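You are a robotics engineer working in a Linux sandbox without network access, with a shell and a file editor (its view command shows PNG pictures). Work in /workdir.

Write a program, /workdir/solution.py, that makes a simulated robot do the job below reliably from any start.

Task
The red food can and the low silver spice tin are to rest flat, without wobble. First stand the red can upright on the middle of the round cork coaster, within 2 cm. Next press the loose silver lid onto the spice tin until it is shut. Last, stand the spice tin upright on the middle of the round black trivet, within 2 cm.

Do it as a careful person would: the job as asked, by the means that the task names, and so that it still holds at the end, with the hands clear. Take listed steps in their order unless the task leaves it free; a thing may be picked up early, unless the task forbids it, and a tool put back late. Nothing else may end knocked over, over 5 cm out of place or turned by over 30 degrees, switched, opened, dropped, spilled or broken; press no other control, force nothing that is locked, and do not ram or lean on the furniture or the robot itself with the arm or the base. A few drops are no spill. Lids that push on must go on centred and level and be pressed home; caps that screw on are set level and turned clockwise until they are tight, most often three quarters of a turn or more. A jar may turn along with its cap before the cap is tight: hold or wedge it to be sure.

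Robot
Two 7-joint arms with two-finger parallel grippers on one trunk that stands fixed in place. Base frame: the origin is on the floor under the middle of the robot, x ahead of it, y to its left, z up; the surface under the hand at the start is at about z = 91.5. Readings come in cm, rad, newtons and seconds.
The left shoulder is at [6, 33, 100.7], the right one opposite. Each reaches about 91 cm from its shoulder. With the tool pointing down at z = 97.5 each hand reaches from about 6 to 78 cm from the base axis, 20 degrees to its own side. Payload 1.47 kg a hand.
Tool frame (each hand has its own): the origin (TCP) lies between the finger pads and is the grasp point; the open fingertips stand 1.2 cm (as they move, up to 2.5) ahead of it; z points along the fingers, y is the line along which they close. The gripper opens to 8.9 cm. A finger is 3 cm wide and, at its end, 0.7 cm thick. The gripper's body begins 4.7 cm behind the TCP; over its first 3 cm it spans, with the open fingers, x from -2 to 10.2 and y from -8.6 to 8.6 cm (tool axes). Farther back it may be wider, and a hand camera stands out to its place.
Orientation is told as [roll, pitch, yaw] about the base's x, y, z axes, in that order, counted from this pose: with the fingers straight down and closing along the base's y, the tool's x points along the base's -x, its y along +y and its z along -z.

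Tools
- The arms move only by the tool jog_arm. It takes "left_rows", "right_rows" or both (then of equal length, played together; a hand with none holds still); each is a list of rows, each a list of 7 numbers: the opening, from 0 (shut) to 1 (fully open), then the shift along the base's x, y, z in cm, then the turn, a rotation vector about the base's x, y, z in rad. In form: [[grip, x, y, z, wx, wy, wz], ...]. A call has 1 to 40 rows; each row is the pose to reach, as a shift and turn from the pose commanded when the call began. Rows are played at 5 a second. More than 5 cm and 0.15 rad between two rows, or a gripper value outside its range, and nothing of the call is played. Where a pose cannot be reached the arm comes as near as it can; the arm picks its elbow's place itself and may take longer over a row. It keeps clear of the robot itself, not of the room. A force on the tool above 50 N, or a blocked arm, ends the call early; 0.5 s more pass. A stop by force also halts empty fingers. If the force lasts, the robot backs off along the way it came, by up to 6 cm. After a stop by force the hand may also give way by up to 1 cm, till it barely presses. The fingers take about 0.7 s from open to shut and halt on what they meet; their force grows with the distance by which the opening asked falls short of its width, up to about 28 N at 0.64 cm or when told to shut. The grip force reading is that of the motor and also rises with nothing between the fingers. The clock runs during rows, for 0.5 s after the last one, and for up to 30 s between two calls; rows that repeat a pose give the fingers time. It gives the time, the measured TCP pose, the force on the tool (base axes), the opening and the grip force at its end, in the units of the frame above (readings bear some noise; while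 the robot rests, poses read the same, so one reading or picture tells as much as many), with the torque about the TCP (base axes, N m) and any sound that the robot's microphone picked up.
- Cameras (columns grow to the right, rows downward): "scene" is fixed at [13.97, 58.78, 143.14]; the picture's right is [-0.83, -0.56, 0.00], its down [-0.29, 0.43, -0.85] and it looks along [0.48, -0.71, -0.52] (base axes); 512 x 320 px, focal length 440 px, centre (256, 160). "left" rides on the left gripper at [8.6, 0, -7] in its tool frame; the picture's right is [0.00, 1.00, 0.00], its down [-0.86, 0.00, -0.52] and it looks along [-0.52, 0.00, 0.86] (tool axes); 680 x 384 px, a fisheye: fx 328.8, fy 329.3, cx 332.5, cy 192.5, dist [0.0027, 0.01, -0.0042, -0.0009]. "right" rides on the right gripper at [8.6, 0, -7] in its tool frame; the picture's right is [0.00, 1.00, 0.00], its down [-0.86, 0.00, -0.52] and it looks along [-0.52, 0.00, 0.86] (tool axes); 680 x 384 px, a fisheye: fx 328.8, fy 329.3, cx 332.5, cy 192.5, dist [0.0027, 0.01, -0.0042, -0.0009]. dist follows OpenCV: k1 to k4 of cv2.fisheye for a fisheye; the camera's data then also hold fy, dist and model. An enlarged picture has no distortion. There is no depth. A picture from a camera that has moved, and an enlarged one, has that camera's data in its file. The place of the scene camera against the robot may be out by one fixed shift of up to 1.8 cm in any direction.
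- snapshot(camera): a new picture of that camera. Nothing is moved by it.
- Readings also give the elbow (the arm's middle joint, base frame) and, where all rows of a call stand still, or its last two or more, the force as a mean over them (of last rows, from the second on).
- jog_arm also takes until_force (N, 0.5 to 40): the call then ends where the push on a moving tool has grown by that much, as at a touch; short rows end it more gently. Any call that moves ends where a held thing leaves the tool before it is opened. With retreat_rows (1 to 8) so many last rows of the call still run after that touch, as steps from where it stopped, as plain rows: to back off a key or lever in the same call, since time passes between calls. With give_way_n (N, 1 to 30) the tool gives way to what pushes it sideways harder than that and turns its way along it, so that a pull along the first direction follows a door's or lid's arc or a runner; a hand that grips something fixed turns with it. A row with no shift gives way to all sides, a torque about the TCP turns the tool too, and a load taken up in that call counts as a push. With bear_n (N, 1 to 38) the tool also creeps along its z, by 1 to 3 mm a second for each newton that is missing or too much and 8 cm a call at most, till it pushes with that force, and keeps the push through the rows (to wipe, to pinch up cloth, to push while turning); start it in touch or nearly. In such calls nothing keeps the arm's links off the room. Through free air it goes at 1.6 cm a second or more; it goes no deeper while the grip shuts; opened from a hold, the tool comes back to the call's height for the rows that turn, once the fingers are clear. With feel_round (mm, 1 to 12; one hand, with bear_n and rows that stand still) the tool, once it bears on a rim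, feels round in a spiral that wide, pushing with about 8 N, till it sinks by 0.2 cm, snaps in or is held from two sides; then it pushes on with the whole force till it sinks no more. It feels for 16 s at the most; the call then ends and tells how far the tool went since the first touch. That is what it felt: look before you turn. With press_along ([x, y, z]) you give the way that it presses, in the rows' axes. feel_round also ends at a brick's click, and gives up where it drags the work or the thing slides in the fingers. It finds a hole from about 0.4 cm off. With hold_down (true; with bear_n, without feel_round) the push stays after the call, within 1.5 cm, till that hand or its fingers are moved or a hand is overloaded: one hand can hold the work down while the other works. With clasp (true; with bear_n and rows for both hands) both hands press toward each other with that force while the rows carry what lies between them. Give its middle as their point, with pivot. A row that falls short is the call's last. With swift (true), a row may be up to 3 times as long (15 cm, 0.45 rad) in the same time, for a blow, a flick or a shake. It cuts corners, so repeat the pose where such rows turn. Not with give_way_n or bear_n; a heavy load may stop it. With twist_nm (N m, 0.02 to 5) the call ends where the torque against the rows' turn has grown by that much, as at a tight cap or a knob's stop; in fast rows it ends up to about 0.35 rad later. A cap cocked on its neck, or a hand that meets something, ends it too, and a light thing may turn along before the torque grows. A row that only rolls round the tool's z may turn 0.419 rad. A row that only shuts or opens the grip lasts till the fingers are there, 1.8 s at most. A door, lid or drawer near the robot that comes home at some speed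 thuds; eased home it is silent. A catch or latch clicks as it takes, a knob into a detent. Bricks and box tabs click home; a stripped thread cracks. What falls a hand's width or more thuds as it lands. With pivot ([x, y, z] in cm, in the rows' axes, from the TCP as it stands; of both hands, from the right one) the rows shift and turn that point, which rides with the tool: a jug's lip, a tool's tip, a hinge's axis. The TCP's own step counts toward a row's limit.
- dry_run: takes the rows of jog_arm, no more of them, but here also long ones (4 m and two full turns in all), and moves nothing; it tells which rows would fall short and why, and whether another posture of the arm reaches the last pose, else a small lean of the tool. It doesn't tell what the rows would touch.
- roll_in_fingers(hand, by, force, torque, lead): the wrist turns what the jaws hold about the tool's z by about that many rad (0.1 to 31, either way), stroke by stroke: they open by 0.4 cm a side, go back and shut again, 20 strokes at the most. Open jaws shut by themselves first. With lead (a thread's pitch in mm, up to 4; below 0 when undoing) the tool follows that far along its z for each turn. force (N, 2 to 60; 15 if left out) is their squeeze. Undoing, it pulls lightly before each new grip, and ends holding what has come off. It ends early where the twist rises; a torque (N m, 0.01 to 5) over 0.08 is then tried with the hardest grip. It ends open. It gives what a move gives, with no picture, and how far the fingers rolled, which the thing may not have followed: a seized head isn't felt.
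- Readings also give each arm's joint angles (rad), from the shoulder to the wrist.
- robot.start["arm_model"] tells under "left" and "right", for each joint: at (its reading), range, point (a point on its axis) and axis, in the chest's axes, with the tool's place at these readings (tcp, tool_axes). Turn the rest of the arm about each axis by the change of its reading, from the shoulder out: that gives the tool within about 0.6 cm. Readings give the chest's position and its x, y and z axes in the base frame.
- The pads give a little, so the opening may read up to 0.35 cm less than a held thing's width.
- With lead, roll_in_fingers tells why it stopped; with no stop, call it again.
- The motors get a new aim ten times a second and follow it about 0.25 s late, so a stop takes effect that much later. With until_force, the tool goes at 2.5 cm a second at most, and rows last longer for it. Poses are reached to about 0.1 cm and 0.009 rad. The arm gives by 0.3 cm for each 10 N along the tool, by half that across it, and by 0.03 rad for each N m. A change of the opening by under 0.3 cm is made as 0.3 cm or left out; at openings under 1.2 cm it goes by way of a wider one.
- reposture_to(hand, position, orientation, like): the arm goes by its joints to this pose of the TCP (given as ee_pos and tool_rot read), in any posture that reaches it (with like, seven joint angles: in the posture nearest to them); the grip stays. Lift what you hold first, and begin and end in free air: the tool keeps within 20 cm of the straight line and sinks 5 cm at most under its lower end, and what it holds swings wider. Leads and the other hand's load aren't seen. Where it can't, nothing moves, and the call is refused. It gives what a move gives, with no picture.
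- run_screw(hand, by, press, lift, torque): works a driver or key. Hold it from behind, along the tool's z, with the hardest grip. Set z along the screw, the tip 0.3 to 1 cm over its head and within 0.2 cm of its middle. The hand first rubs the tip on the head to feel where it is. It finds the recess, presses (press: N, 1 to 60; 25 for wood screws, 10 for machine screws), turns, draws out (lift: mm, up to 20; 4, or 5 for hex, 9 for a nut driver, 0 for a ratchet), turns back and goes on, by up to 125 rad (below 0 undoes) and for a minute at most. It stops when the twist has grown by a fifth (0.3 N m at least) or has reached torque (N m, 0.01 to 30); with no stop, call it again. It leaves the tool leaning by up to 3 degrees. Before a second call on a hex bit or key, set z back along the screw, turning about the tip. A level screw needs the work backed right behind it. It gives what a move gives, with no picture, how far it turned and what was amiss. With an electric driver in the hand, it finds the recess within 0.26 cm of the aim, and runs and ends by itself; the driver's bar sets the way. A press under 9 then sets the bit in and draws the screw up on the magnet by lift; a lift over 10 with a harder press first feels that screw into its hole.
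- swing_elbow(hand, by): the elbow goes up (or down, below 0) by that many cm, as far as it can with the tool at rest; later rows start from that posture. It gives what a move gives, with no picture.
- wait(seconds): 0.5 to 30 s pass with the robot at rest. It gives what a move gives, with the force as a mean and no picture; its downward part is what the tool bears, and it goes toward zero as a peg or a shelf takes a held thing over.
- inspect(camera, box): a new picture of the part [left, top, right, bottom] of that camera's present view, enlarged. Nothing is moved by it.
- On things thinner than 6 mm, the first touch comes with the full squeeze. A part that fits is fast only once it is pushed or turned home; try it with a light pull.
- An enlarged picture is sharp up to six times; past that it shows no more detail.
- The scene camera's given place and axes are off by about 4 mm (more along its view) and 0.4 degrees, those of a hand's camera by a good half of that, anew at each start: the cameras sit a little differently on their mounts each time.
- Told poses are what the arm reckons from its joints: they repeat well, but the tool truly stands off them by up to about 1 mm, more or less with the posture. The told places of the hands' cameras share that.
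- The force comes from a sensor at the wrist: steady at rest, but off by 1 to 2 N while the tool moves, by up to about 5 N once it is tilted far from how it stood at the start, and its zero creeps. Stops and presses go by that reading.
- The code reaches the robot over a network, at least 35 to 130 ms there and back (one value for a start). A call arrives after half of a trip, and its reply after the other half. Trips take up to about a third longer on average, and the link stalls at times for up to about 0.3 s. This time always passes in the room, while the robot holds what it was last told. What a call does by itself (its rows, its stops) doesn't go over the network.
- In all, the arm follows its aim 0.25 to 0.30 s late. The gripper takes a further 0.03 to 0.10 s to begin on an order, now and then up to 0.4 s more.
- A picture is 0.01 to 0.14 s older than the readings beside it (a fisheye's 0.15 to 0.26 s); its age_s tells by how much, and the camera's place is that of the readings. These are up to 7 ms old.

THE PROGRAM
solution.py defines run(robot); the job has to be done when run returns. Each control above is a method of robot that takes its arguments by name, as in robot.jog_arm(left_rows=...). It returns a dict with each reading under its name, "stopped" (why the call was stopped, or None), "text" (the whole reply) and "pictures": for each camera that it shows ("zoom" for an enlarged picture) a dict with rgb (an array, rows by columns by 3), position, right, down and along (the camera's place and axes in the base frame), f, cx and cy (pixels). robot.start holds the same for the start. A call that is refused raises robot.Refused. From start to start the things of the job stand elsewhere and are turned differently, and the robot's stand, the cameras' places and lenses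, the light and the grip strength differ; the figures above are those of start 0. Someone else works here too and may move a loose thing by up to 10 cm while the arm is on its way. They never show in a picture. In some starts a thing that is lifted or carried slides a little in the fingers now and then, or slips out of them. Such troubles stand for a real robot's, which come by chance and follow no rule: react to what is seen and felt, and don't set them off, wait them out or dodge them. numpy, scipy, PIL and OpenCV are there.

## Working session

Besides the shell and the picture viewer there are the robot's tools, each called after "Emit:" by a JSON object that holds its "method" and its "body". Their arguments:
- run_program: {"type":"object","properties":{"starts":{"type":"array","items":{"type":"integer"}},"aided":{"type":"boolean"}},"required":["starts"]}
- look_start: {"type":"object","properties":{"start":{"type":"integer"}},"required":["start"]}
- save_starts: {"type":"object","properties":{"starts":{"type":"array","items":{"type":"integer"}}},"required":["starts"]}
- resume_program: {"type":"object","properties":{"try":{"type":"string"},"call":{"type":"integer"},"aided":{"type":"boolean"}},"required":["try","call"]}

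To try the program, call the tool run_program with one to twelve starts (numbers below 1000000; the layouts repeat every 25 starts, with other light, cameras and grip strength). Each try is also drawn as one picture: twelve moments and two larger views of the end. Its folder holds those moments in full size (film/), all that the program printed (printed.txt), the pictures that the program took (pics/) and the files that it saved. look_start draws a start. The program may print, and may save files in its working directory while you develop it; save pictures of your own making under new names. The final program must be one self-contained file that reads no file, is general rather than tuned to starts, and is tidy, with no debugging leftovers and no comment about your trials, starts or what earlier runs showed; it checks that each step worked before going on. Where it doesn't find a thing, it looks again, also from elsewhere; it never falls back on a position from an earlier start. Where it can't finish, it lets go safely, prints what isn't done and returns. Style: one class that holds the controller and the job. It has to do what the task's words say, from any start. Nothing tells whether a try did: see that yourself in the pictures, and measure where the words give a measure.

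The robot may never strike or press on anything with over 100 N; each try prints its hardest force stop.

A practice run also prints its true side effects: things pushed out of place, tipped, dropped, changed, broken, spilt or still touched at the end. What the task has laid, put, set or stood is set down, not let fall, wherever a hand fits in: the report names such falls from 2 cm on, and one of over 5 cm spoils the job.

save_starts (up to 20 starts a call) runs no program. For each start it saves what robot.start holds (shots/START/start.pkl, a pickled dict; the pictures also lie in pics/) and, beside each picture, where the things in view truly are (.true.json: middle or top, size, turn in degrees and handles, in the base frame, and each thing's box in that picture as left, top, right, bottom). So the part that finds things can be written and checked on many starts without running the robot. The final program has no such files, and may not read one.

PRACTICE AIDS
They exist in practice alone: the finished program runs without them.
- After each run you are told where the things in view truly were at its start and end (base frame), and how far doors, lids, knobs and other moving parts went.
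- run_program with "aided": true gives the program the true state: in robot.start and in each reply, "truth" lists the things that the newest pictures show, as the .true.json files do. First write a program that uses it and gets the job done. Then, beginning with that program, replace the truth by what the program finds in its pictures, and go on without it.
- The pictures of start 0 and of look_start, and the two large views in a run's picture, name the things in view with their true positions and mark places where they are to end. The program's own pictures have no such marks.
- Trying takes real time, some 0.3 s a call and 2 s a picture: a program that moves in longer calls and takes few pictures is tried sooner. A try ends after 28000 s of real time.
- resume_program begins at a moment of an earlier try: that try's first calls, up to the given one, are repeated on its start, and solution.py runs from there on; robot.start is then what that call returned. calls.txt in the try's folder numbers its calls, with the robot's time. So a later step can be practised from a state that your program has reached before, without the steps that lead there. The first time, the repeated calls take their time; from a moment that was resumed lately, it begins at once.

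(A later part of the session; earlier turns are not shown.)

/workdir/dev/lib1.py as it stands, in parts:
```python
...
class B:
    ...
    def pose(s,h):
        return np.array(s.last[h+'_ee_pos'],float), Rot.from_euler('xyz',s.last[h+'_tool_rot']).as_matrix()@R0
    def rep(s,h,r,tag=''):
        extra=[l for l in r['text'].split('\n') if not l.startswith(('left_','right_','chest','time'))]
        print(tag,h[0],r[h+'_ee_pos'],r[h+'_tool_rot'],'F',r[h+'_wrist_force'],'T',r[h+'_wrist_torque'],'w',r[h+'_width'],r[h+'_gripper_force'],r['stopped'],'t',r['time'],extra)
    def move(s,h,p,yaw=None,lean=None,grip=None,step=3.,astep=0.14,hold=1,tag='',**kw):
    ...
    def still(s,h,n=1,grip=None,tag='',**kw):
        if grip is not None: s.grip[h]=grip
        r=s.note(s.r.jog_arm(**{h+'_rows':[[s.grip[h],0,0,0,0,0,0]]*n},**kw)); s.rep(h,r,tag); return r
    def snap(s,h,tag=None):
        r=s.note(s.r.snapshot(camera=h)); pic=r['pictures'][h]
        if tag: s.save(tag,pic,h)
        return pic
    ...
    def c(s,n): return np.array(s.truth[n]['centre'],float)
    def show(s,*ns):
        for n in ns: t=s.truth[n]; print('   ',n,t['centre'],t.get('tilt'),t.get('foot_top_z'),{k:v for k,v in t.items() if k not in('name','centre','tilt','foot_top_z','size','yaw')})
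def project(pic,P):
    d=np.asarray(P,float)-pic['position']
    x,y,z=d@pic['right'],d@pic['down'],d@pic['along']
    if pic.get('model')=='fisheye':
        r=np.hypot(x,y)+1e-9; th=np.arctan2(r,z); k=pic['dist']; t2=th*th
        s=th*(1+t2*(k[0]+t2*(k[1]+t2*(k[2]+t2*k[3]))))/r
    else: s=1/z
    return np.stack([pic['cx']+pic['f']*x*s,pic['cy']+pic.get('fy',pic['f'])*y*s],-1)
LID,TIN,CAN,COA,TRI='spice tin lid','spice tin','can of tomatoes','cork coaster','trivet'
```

Emit:
{"method": "run_program", "body": {"starts": [12], "aided": true}}

```text
start 12: the program ran to its end; ended at 48 s after 37 calls; force stops 0; side effects: none; picture: runs/005_start12/film.png
truly, at the start (base frame, cm): can of tomatoes middle [49.0, 22.7, 97.8], turned -90.0 degrees; cork coaster middle [48.0, 25.0, 91.9], turned -90.0 degrees; spice tin middle [56.0, -2.6, 93.8], turned -172.0 degrees; trivet middle [53.8, -36.1, 92.4], turned -53.0 degrees; spice tin lid middle [59.0, 8.0, 92.1], turned -90.0 degrees; empty ramekin middle [72.1, 18.7, 94.1], turned -90.0 degrees
truly, at the end (base frame, cm): can of tomatoes middle [49.0, 22.7, 97.8], turned -90.0 degrees; cork coaster middle [48.0, 25.0, 91.9], turned -90.0 degrees; spice tin middle [56.1, -2.0, 93.8], turned -169.0 degrees; trivet middle [53.8, -36.1, 92.4], turned -53.0 degrees; spice tin lid middle [56.1, -2.1, 95.8], turned -87.0 degrees; empty ramekin middle [73.0, -15.0, 94.1], turned -90.0 degrees; linen drawer middle [54.3, -15.8, 78.4], slid to 0.0 (shut 0.0, open 36.0); empty ramekin middle [72.1, 18.7, 94.1], turned -90.0 degrees; tomato middle [85.9, -7.1, 97.0]; teaspoon middle [75.9, -25.7, 95.5], turned 56.0 degrees; mustard ramekin middle [74.4, -27.7, 94.1], turned -90.0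 degrees; empty ramekin middle [86.8, 5.4, 94.1], turned -90.0 degrees; salt ramekin middle [84.8, 18.3, 94.1], turned -90.0 degrees; honey ramekin middle [79.2, 29.4, 94.1], turned -90.0 degrees; honey dipper middle [82.2, 28.9, 96.2], turned -92.0 degrees; utensil drawer middle [54.3, 35.7, 78.4], slid to 0.0 (shut 0.0, open 36.0)
truly, parts that move: linen drawer slides from 0 (shut) to 360 (open) mm: 0 at the start, 0 to 0 on the way, 0 at the end; utensil drawer slides from 0 (shut) to 360 (open) mm: 0 at the start, 0 to 0 on the way, 0 at the end
3.8] 0 [91.5, 96.1] {}
bear10 l [56.1, -2.67, 96.52] [-0.004, 0.004, 1.574] F [-1.5, 0.5, 10.6] T [0.14, 0.15, 0.01] w 8.26 27.7 None t 31.1 ["left joints allow a turn about the tool's z of: [2.094, -4.538]"]
    spice tin lid [56.1, -2.6, 95.9] 0 [95.2, 96.5] {}
    spice tin [56.0, -2.6, 93.8] 0 [91.5, 96.1] {}
bear20 l [56.14, -2.73, 96.05] [-0.009, 0.01, 1.574] F [-5.0, 3.0, 19.1] T [0.03, 0.15, 0.0] w 8.26 27.7 None t 33.6 ["left joints allow a turn about the tool's z of: [2.094, -4.538]", 'heard: snap']
    spice tin lid [56.1, -2.7, 95.8] 0 [95.2, 96.4] {}
    spice tin [56.1, -2.6, 93.8] 0 [91.5, 96.1] {}
bear30 l [56.31, -2.76, 93.1] [-0.009, 0.008, 1.574] F [-1.3, 0.3, 16.2] T [0.03, 0.16, 0.0] w 8.26 26.9 None t 36.0 ["left joints allow a turn about the tool's z of: [2.094, -4.538]"]
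    spice tin lid [56.3, -2.7, 95.8] 0 [95.2, 96.4] {}
    spice tin [56.2, -2.6, 93.8] 0 [91.5, 96.1] {}
open l [56.32, -2.76, 93.12] [-0.012, 0.009, 1.574] F [0.0, -0.1, 0.2] T [0.01, 0.0, 0.0] w 8.9 0.1 None t 38.0 ["left joints allow a turn about the tool's z of: [2.094, -4.538]"]
 l [56.05, -2.63, 96.8] [0.011, -0.011, 1.575] F [0.1, -0.2, 0.0] T [0.03, 0.01, -0.01] w 8.9 0.0 None t 39.3 ["left joints allow a turn about the tool's z of: [2.094, -4.538]"]
    spice tin lid [56.3, -2.7, 95.8] 0 [95.2, 96.4] {}
    spice tin [56.3, -2.6, 93.8] 0 [91.5, 96.1] {}
shut l [56.07, -2.63, 96.81] [0.011, -0.011, 1.575] F [0.3, -0.4, 0.2] T [0.04, 0.01, -0.01] w 8.26 27.4 None t 41.1 ["left joints allow a turn about the tool's z of: [2.094, -4.538]"]
touch lid l [56.28, -2.74, 96.98] [-0.004, 0.0, 1.566] F [-0.1, -0.1, -0.6] T [0.01, -0.01, 0.0] w 8.26 28.0 None t 42.4 ["left joints allow a turn about the tool's z of: [2.094, -4.538]"]
press l [56.56, -2.94, 92.98] [0.0, 0.01, 1.565] F [-6.3, 3.9, 35.6] T [0.39, 1.0, 0.0] w 8.26 27.6 None t 45.4 ["left joints allow a turn about the tool's z of: [2.094, -4.538]"]
    spice tin lid [56.6, -2.9, 95.8] 0 [95.2, 96.4] {}
    spice tin [56.5, -2.9, 93.8] 0 [91.5, 96.1] {}
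 l [56.07, -2.55, 96.47] [0.001, -0.004, 1.574] F [0.1, 0.0, -0.6] T [0.0, 0.02, 0.0] w 8.16 25.4 None t 47.1 ["left joints allow a turn about the tool's z of: [2.094, -4.538]"]
 l [56.08, -2.55, 96.46] [-0.003, -0.009, 1.574] F [0.2, -0.1, 0.2] T [0.01, 0.03, -0.01] w 8.9 0.2 None t 48.2 ["left joints allow a turn about the tool's z of: [2.094, -4.538]"]
    spice tin lid [56.1, -2.1, 95.8] 0 [95.2, 96.4] {}
    spice tin [56.1, -2.0, 93.8] 0 [91.5, 96.1] {}
```

```bash
cd /workdir; sed 's/"left joints allow[^"]*"//' runs/005_start12/printed.txt | head -32 | cut -c1-220; python3 -c "
import cv2,numpy as np,pickle,glob
a=[]
for f in sorted(glob.glob('runs/005_start12/p0*.pkl')):
    d=pickle.load(open(f,'rb')); im=d['pic']['rgb'][:,:,::-1].copy(); cv2.putText(im,f.split('/')[-1],(5,20),0,0.7,(0,255,255),2); a.append(im)
print(len(a))
a=[a[i] for i in (0,1,2,4,5,8)]
cv2.imwrite('v/a.png',np.vstack([np.hstack(a[i:i+2]) for i in (0,2,4)]))
"
```

```text
 r [28.01, -38.03, 121.99] [0.002, 0.0, -0.001] F [0.4, 0.2, -0.1] T [-0.02, 0.06, 0.01] w 8.9 0.0 None t 2.5 ["right joints allow a turn about the tool's z of: [6.283, -1.396]"]
 l [45.0, 10.02, 117.91] [0.002, 0.002, 0.0] F [-0.1, 0.0, 0.2] T [0.0, -0.01, 0.0] w 8.9 0.1 None t 4.1 []
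 l [59.0, 7.97, 108.01] [0.002, -0.004, 1.573] F [-0.1, -0.1, -0.1] T [0.02, -0.01, 0.0] w 8.9 0.1 None t 7.5 []
 l [58.97, 7.98, 101.06] [-0.005, 0.002, 1.571] F [0.0, 0.0, 0.2] T [0.01, -0.01, 0.0] w 8.9 0.2 None t 8.9 []
    spice tin lid [59.0, 8.0, 92.1] 0 [91.5, 92.7] {}
    spice tin [56.0, -2.6, 93.8] 0 [91.5, 96.1] {}
 l [58.97, 8.05, 94.81] [0.0, 0.0, 1.569] F [-0.1, 0.0, -0.2] T [-0.01, -0.01, 0.0] w 8.9 0.0 None t 10.6 []
touch l [59.03, 7.98, 92.73] [0.0, 0.0, 1.569] F [0.2, -0.1, 0.6] T [0.03, 0.01, 0.0] w 8.9 0.2 stopped in row 10 (left hand): the force on the tool changed by as much as was asked; the commanded pose now lies on the row
    spice tin lid [59.0, 8.0, 92.1] 0 [91.5, 92.7] {}
 l [59.05, 7.96, 93.17] [0.0, 0.0, 1.569] F [-0.1, -0.2, 0.3] T [0.03, -0.02, 0.0] w 8.9 0.1 None t 14.4 []
close l [59.05, 7.96, 93.16] [0.0, 0.0, 1.569] F [-0.2, -0.3, 0.4] T [0.04, -0.03, 0.0] w 8.26 27.6 None t 16.1 []
close l [59.05, 7.96, 93.16] [0.0, 0.0, 1.569] F [0.0, -0.3, 0.2] T [0.04, 0.0, 0.0] w 8.26 27.7 None t 17.3 []
    spice tin lid [59.0, 8.0, 92.1] 0 [91.5, 92.7] {}
 l [59.06, 8.05, 99.66] [0.0, 0.0, 1.569] F [-0.3, -0.2, -0.2] T [0.03, -0.04, 0.0] w 8.26 28.0 None t 19.3 []
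    spice tin lid [59.0, 8.1, 98.6] 0 [98.0, 99.2] {}
 l [55.98, -2.68, 99.63] [0.0, 0.0, 1.576] F [0.0, -0.2, 0.0] T [0.03, -0.01, 0.0] w 8.26 27.7 None t 21.9 []
    spice tin lid [56.0, -2.7, 98.6] 0 [98.0, 99.2] {}
    spice tin [56.0, -2.6, 93.8] 0 [91.5, 96.1] {}
 l [55.94, -2.57, 98.22] [0.0, 0.0, 1.567] F [-0.1, 0.0, 0.0] T [0.0, -0.02, 0.0] w 8.26 28.2 None t 23.4 []
touch tin l [56.05, -2.62, 96.54] [0.0, 0.0, 1.574] F [-0.2, -0.2, 0.6] T [0.03, -0.02, 0.0] w 8.26 27.3 stopped in row 12 (left hand): the force on the tool changed by as much as was asked; the commanded pose now lies o
    spice tin lid [56.0, -2.6, 95.9] 0 [95.3, 96.5] {}
    spice tin [56.0, -2.6, 93.8] 0 [91.5, 96.1] {}
bear5 l [56.09, -2.66, 96.53] [-0.002, 0.002, 1.576] F [-1.5, 0.9, 6.0] T [0.05, 0.06, 0.0] w 8.26 28.3 None t 28.7 []
    spice tin lid [56.1, -2.6, 95.9] 0 [95.2, 96.5] {}
    spice tin [56.0, -2.6, 93.8] 0 [91.5, 96.1] {}
bear10 l [56.1, -2.67, 96.52] [-0.004, 0.004, 1.574] F [-1.5, 0.5, 10.6] T [0.14, 0.15, 0.01] w 8.26 27.7 None t 31.1 []
    spice tin lid [56.1, -2.6, 95.9] 0 [95.2, 96.5] {}
    spice tin [56.0, -2.6, 93.8] 0 [91.5, 96.1] {}
bear20 l [56.14, -2.73, 96.05] [-0.009, 0.01, 1.574] F [-5.0, 3.0, 19.1] T [0.03, 0.15, 0.0] w 8.26 27.7 None t 33.6 [, 'heard: snap']
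    spice tin lid [56.1, -2.7, 95.8] 0 [95.2, 96.4] {}
    spice tin [56.1, -2.6, 93.8] 0 [91.5, 96.1] {}
bear30 l [56.31, -2.76, 93.1] [-0.009, 0.008, 1.574] F [-1.3, 0.3, 16.2] T [0.03, 0.16, 0.0] w 8.26 26.9 None t 36.0 []
13
```

View /workdir/v/a.png

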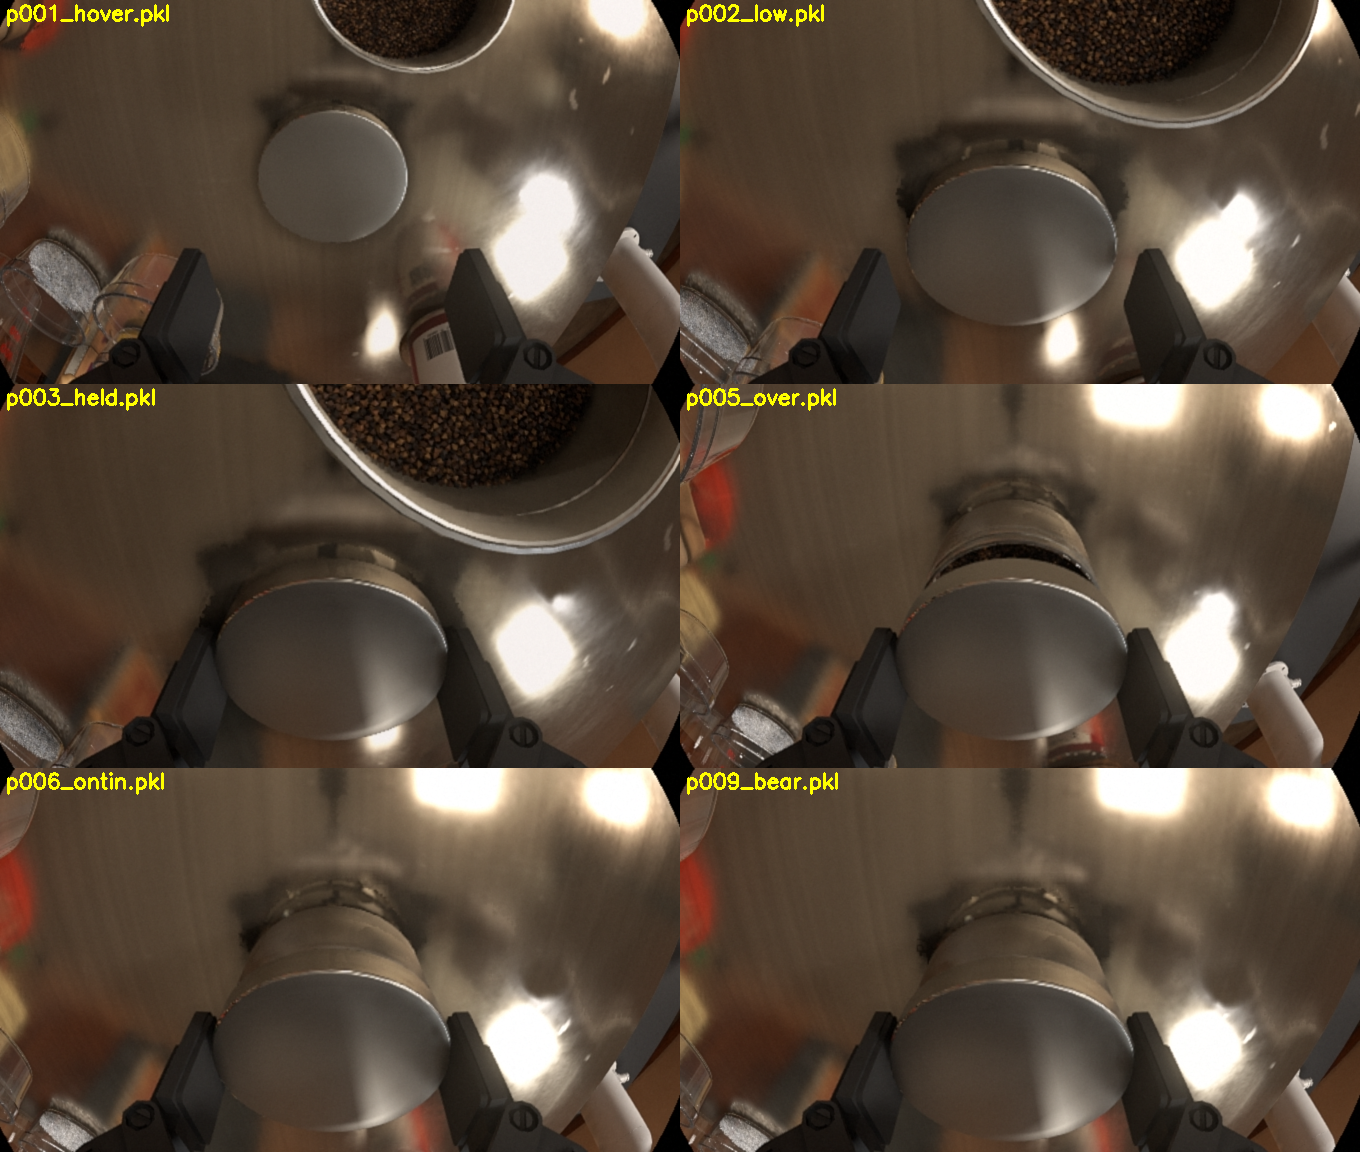

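```bash
cd /workdir; sed -i "s/not l.startswith(('left_','right_','chest','time'))/not l.startswith(('left_','right_','chest','time','left joints','right joints'))/; s/r\['stopped'\],'t'/(r['stopped'] or '')[:75],'t'/" dev/lib1.py; cat dev/lib1.py > solution.py; cat >> solution.py <<'E'
def run(robot):
    b=B(robot); h='left'
    b.move('right',[28,-38,122])
    lid=b.c(LID); tin=b.c(TIN)
    b.move(h,[45,10,118],yaw=0)
    b.move(h,[lid[0],lid[1],106],yaw=np.pi)
    b.move(h,[lid[0],lid[1],94.8])
    b.move(h,[lid[0],lid[1],93.1],step=0.3,until_force=4)
    b.still(h,1,grip=0,tag='close')
    p,_=b.pose(h); z0=p[2]; off=b.c(LID)-p
    b.move(h,p+[0,0,6.5],step=1.5)
    pic=robot.snapshot(camera='scene')['pictures']['scene']; uv=project(pic,p+[0,0,14]); robot.inspect(camera='scene',box=[int(uv[0]-60),int(uv[1]-60),int(uv[0]+60),int(uv[1]+60)])
    for d in [(0.1,0),(0.2,0),(0.3,0),(0,0.15),(0,0.25),(0.45,0),(0,0.4)]:
        b.snap(h); tin=b.c(TIN)
        x,y=tin[0]+d[0],tin[1]+d[1]
        print('OFFSET',d)
        b.move(h,[x,y,z0+5.5],step=1.5)
        b.move(h,[x,y,z0+3.0],step=0.2,until_force=3,tag='touch tin'); b.show(LID,TIN)
        if b.pose(h)[0][2]>z0+3.7:
            b.still(h,3,bear_n=4,tag='bear'); b.show(LID,TIN)
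        if b.pose(h)[0][2]>z0+3.7:
            b.still(h,3,bear_n=5,feel_round=5,tag='feel'); b.show(LID,TIN)
        p,_=b.pose(h)
        b.move(h,[p[0],p[1],z0+5.5],step=0.5)
E
python3 - <<'E'
import pickle
for s in range(40):
    d=pickle.load(open(f'/workdir/shots/{s}/start.pkl','rb'))
    if d['left_ee_pos'][1]>24 or d['right_ee_pos'][1]<-21 or d['right_ee_pos'][1]>-5: print(s,d['left_ee_pos'],d['left_joint angles'],d['left_elbow'],d['right_ee_pos'],d['right_joint angles'])
E
```

```text
2 [37.18, 27.61, 117.1] [1.407, -0.757, -0.674, 1.866, -0.466, 1.878, -2.412] [6.4, 50.39, 124.8] [31.02, -7.89, 124.1] [0.707, -0.246, 0.061, 1.487, 0.016, 1.901, -2.372]
8 [31.93, 33.48, 122.86] [1.681, -0.998, -0.539, 1.688, -0.602, 2.279, -2.201] [11.09, 54.81, 120.4] [31.88, 2.98, 121.2] [0.885, 0.005, 0.063, 1.318, -0.002, 1.819, -2.196]
11 [39.5, 24.2, 120.34] [1.438, -0.553, -0.731, 1.669, -0.379, 1.883, -2.475] [7.89, 45.37, 127.7] [38.27, -8.44, 119.61] [0.595, -0.154, 0.049, 1.541, 0.007, 1.756, -2.498]
14 [33.64, 62.0, 115.61] [-0.705, -0.222, -0.087, 1.73, -0.019, 1.632, 2.349] [4.7, 32.5, 130.39] [36.31, -14.73, 119.46] [1.147, -0.374, -0.433, 1.707, -0.157, 1.773, -2.431]
21 [35.08, 60.63, 113.98] [-0.592, -0.236, -0.143, 1.791, -0.031, 1.583, 2.412] [4.1, 32.59, 130.4] [36.06, -15.28, 119.6] [1.11, -0.382, -0.407, 1.714, -0.152, 1.78, -2.445]
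25 [34.17, 61.46, 114.71] [-0.815, -0.227, 0.019, 1.763, 0.003, 1.607, 2.346] [4.99, 31.8, 130.4] [35.15, -17.27, 117.4] [1.166, -0.492, -0.447, 1.847, -0.209, 1.742, -2.41]
26 [31.09, 7.68, 124.7] [0.654, -0.23, 0.105, 1.452, 0.024, 1.918, -2.379] [4.4, 33.49, 130.39] [32.64, -21.63, 116.13] [1.192, -0.681, -0.454, 1.983, -0.284, 1.778, -2.374]
27 [31.18, 64.13, 115.12] [-0.632, -0.23, -0.216, 1.747, -0.049, 1.62, 2.297] [3.99, 32.9, 130.41] [38.34, -7.91, 120.97] [0.588, -0.122, 0.063, 1.466, 0.009, 1.796, -2.489]
33 [6.83, 73.07, 122.48] [-1.518, -0.124, -0.028, 1.421, -0.002, 1.845, 1.595] [5.92, 34.61, 130.4] [31.93, 2.43, 119.46] [0.85, -0.04, 0.086, 1.424, 0.003, 1.756, -2.208]
36 [39.14, 24.72, 122.1] [1.424, -0.531, -0.719, 1.606, -0.367, 1.927, -2.498] [7.81, 44.79, 128.02] [37.83, -9.99, 120.54] [0.77, -0.185, -0.12, 1.543, -0.023, 1.784, -2.492]
38 [34.29, 61.35, 114.07] [-0.677, -0.234, -0.091, 1.787, -0.021, 1.588, 2.375] [4.4, 32.3, 130.4] [37.19, -12.27, 115.23] [0.934, -0.323, -0.271, 1.822, -0.086, 1.632, -2.47]
39 [33.65, 61.99, 114.11] [-0.515, -0.241, -0.246, 1.784, -0.058, 1.592, 2.386] [3.6, 33.11, 130.42] [36.52, -14.17, 119.11] [1.105, -0.353, -0.403, 1.709, -0.138, 1.759, -2.443]
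```

Emit:
{"method": "run_program", "body": {"starts": [12], "aided": true}}

```text
start 12: the program ran to its end; ended at 170 s after 52 calls; force stops 0; side effects: spice tin lid is still touched; picture: runs/006_start12/film.png
truly, at the start (base frame, cm): can of tomatoes middle [49.0, 22.7, 97.8], turned -90.0 degrees; cork coaster middle [48.0, 25.0, 91.9], turned -90.0 degrees; spice tin middle [56.0, -2.6, 93.8], turned -172.0 degrees; trivet middle [53.8, -36.1, 92.4], turned -53.0 degrees; spice tin lid middle [59.0, 8.0, 92.1], turned -90.0 degrees; empty ramekin middle [72.1, 18.7, 94.1], turned -90.0 degrees
truly, at the end (base frame, cm): can of tomatoes middle [49.0, 22.7, 97.8], turned -90.0 degrees; cork coaster middle [48.0, 25.0, 91.9], turned -90.0 degrees; spice tin middle [56.6, -1.8, 93.8], turned -170.0 degrees; trivet middle [53.8, -36.1, 92.4], turned -53.0 degrees; spice tin lid middle [56.6, -1.5, 97.8], turned -88.0 degrees; empty ramekin middle [73.0, -15.0, 94.1], turned -90.0 degrees; linen drawer middle [54.3, -15.8, 78.4], slid to 0.0 (shut 0.0, open 36.0); empty ramekin middle [72.1, 18.7, 94.1], turned -90.0 degrees; tomato middle [85.9, -7.1, 97.0]; empty ramekin middle [86.8, 5.4, 94.1], turned -90.0 degrees; teaspoon middle [75.9, -25.7, 95.5], turned 56.0 degrees; mustard ramekin middle [74.4, -27.7, 94.1], turned -90.0 degrees; salt ramekin middle [84.8, 18.3, 94.1], turned -90.0 degrees; honey ramekin middle [79.2, 29.4, 94.1], turned -90.0 degrees; honey dipper middle [82.2, 28.9, 96.2], turned -92.0 degrees; wooden spoon middle [97.4, -9.3, 94.4], turned 23.0 degrees
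truly, parts that move: linen drawer slides from 0 (shut) to 360 (open) mm: 0 at the start, 0 to 0 on the way, 0 at the end; utensil drawer slides from 0 (shut) to 360 (open) mm: 0 at the start, 0 to 0 on the way, 0 at the end
-3.137] F [0.0, -0.1, 0.3] T [0.01, 0.0, 0.0] w 8.45 28.2  t 123.5 []
OFFSET (0.45, 0)
 l [56.4, -2.53, 98.57] [0.003, 0.0, 3.136] F [-0.3, -0.3, 0.3] T [0.03, -0.04, 0.0] w 8.45 28.0  t 124.6 []
touch tin l [56.44, -2.46, 97.04] [-0.002, 0.0, -3.141] F [0.1, -0.3, 1.4] T [0.07, -0.01, -0.01] w 8.45 27.7 stopped in row 10 (left hand): the force on the tool changed by as much as  t 127.4 ["stopped in row 10 (left hand): the force on the tool changed by as much as was asked; the commanded pose now lies on the row's line, as far along as the tool got"]
    spice tin lid [56.4, -2.5, 96.3] 9 [95.1, 97.6] {}
    spice tin [56.0, -2.5, 93.8] 0 [91.5, 96.1] {}
bear l [56.44, -2.45, 97.04] [-0.002, 0.0, -3.141] F [-0.7, 0.3, 3.7] T [0.13, 0.06, 0.0] w 8.45 28.2  t 128.6 []
    spice tin lid [56.4, -2.5, 96.3] 9 [95.1, 97.6] {}
    spice tin [56.0, -2.5, 93.8] 0 [91.5, 96.1] {}
feel l [57.01, -2.46, 96.86] [-0.002, 0.005, -3.129] F [-0.2, 1.2, 5.3] T [0.17, 0.03, -0.01] w 8.45 27.2  t 145.5 ['the left tool went since the first touch: [0.56, 0.01, -0.17]']
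    spice tin lid [57.0, -2.5, 96.3] 8 [95.0, 97.6] {}
    spice tin [56.6, -2.4, 93.8] 0 [91.5, 96.1] {}
 l [56.93, -2.52, 98.21] [-0.002, -0.007, 3.137] F [-0.2, -0.3, 0.2] T [0.04, -0.02, 0.0] w 8.45 27.0  t 147.2 []
OFFSET (0, 0.4)
 l [56.55, -2.1, 98.51] [0.005, 0.0, 3.135] F [-0.2, -0.4, 0.3] T [0.06, -0.03, 0.0] w 8.45 26.9  t 148.4 []
touch tin l [56.63, -2.17, 97.32] [0.002, 0.007, -3.142] F [-0.2, -0.3, 0.9] T [0.04, 0.0, 0.0] w 8.45 27.0 stopped in row 9 (left hand): the force on the tool changed by as much as w t 150.8 ["stopped in row 9 (left hand): the force on the tool changed by as much as was asked; the commanded pose now lies on the row's line, as far along as the tool got"]
    spice tin lid [56.5, -2.2, 96.8] 1 [96.1, 97.5] {}
    spice tin [56.6, -2.5, 93.8] 0 [91.5, 96.1] {}
bear l [56.64, -2.19, 97.32] [0.002, 0.004, -3.133] F [-0.8, -0.1, 4.3] T [-0.1, -0.04, -0.03] w 8.45 27.4  t 152.1 []
    spice tin lid [56.5, -2.2, 96.8] 1 [96.1, 97.5] {}
    spice tin [56.6, -2.5, 93.9] 1 [91.5, 96.2] {}
feel l [56.58, -1.62, 97.08] [0.005, 0.003, -3.115] F [-2.1, -0.6, 5.3] T [-0.07, -0.08, -0.04] w 8.45 27.5  t 168.9 ['the left tool went since the first touch: [-0.07, 0.55, -0.24]']
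    spice tin lid [56.5, -1.6, 96.7] 1 [96.0, 97.3] {}
    spice tin [56.6, -2.0, 93.8] 0 [91.5, 96.1] {}
 l [56.65, -1.51, 98.23] [-0.011, 0.002, -3.136] F [-0.1, -0.4, 0.3] T [0.07, -0.02, 0.0] w 8.45 27.0  t 170.4 []
```

```bash
cd /workdir; sed -i "s/'left joints','right joints'/'left joints','right joints','stopped'/; s/\[:75\]/[:17]/" dev/lib1.py; sed 's/stopped in row.* t /STOP t /; s/\["stopped.*//' runs/006_start12/printed.txt | sed -n 5,62p | grep -v '^ l' | cut -c1-200; ls runs/006_start12/pics | grep zoom
```

```text
close l [59.06, 7.97, 93.06] [0.002, -0.005, 3.14] F [-0.2, -0.4, 0.1] T [0.05, -0.03, 0.0] w 8.45 27.8  t 15.7 []
OFFSET (0.1, 0)
touch tin l [56.12, -2.53, 96.84] [0.0, -0.005, -3.138] F [-0.3, 0.1, 0.8] T [0.0, -0.03, 0.0] w 8.45 28.3 STOP t 23.4 
    spice tin lid [56.0, -2.6, 95.9] 0 [95.3, 96.5] {}
    spice tin [56.0, -2.5, 93.8] 0 [91.5, 96.1] {}
bear l [56.15, -2.53, 96.83] [0.002, -0.003, -3.138] F [-1.2, 0.6, 4.7] T [0.03, 0.02, 0.0] w 8.45 28.3  t 24.6 []
    spice tin lid [56.1, -2.6, 95.9] 0 [95.3, 96.5] {}
    spice tin [56.0, -2.5, 93.8] 0 [91.5, 96.1] {}
feel l [56.56, -2.74, 96.83] [0.004, 0.004, -3.14] F [1.2, 1.0, 5.5] T [0.09, 0.03, -0.01] w 8.45 28.4  t 41.5 ['the left tool went since the first touch: [0.42, -0.2, 0.0]']
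    spice tin lid [56.5, -2.8, 95.9] 0 [95.2, 96.5] {}
    spice tin [56.5, -2.7, 93.8] 0 [91.5, 96.1] {}
OFFSET (0.2, 0)
touch tin l [56.52, -2.82, 96.84] [0.002, 0.001, 3.135] F [0.0, -0.1, 0.7] T [0.02, 0.01, 0.0] w 8.45 27.4 STOP t 47.2 
    spice tin lid [56.5, -2.9, 95.9] 0 [95.3, 96.5] {}
    spice tin [56.4, -2.8, 93.8] 0 [91.5, 96.1] {}
bear l [56.54, -2.82, 96.84] [0.004, 0.003, 3.135] F [-1.0, 0.6, 4.7] T [0.07, 0.05, 0.0] w 8.45 27.7  t 48.5 []
    spice tin lid [56.5, -2.9, 95.9] 0 [95.3, 96.5] {}
    spice tin [56.5, -2.8, 93.8] 0 [91.5, 96.1] {}
feel l [56.26, -3.36, 96.8] [0.004, 0.007, 3.135] F [1.3, -0.5, 5.0] T [0.08, 0.01, 0.0] w 8.45 28.2  t 65.3 ['the left tool went since the first touch: [-0.29, -0.53, 0.0]']
    spice tin lid [56.2, -3.4, 95.9] 0 [95.2, 96.5] {}
    spice tin [56.2, -3.4, 93.8] 0 [91.5, 96.1] {}
OFFSET (0.3, 0)
touch tin l [56.44, -3.4, 97.32] [0.003, -0.005, -3.14] F [0.3, -0.2, 1.2] T [0.04, 0.02, 0.0] w 8.45 27.5 STOP t 70.8 
    spice tin lid [56.4, -3.4, 96.4] 9 [95.1, 97.6] {}
    spice tin [56.1, -3.4, 93.8] 0 [91.5, 96.1] {}
bear l [56.44, -3.4, 97.32] [0.003, -0.005, -3.14] F [0.1, -0.2, 3.4] T [0.08, -0.01, -0.02] w 8.45 27.9  t 72.0 []
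    spice tin lid [56.4, -3.4, 96.4] 9 [95.1, 97.6] {}
    spice tin [56.1, -3.4, 93.8] 0 [91.5, 96.1] {}
feel l [56.66, -2.95, 97.08] [0.007, -0.002, 3.141] F [-1.2, 0.4, 5.3] T [0.05, 0.04, 0.0] w 8.48 28.0  t 88.9 ['the left tool went since the first touch: [0.23, 0.45, -0.22]']
    spice tin lid [56.6, -3.0, 96.3] 7 [95.1, 97.4] {}
    spice tin [56.4, -2.9, 93.8] 0 [91.5, 96.1] {}
OFFSET (0, 0.15)
touch tin l [56.39, -2.75, 97.17] [0.01, 0.002, 3.14] F [0.4, 0.1, 1.1] T [-0.03, 0.0, 0.0] w 8.45 27.9 STOP t 94.4 
    spice tin lid [56.2, -2.8, 96.4] 9 [95.1, 97.6] {}
    spice tin [56.4, -2.9, 93.8] 0 [91.5, 96.1] {}
bear l [56.4, -2.77, 97.18] [0.003, 0.002, 3.14] F [-0.7, 0.7, 4.0] T [-0.09, 0.02, -0.01] w 8.45 27.5  t 95.7 []
    spice tin lid [56.2, -2.8, 96.4] 9 [95.1, 97.7] {}
    spice tin [56.4, -2.9, 93.8] 0 [91.5, 96.1] {}
feel l [56.49, -2.8, 96.7] [0.002, -0.012, -3.135] F [-0.3, 0.2, 2.0] T [-0.05, 0.0, -0.01] w 8.45 27.5 STOP t 98.5 ['the left tool went since the first touch: [0.09, -0.03, -0.5]', 'stopped in row 3 
    spice tin lid [56.4, -2.8, 95.9] 1 [95.2, 96.5] {}
    spice tin [56.4, -2.8, 93.8] 0 [91.5, 96.1] {}
OFFSET (0, 0.25)
touch tin l [56.39, -2.57, 97.52] [0.002, -0.002, 3.14] F [-0.3, 0.1, 1.2] T [-0.01, -0.02, -0.01] w 8.45 27.7 STOP t 103.7 
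    spice tin lid [56.3, -2.6, 96.7] 1 [96.0, 97.4] {}
    spice tin [56.4, -2.8, 93.8] 0 [91.5, 96.1] {}
bear l [56.43, -2.62, 97.5] [0.005, 0.002, 3.138] F [-0.5, 0.3, 3.4] T [-0.11, 0.0, -0.02] w 8.45 28.0  t 104.9 []
    spice tin lid [56.3, -2.6, 96.7] 1 [96.0, 97.4] {}
012_zoom.json
012_zoom.png
```

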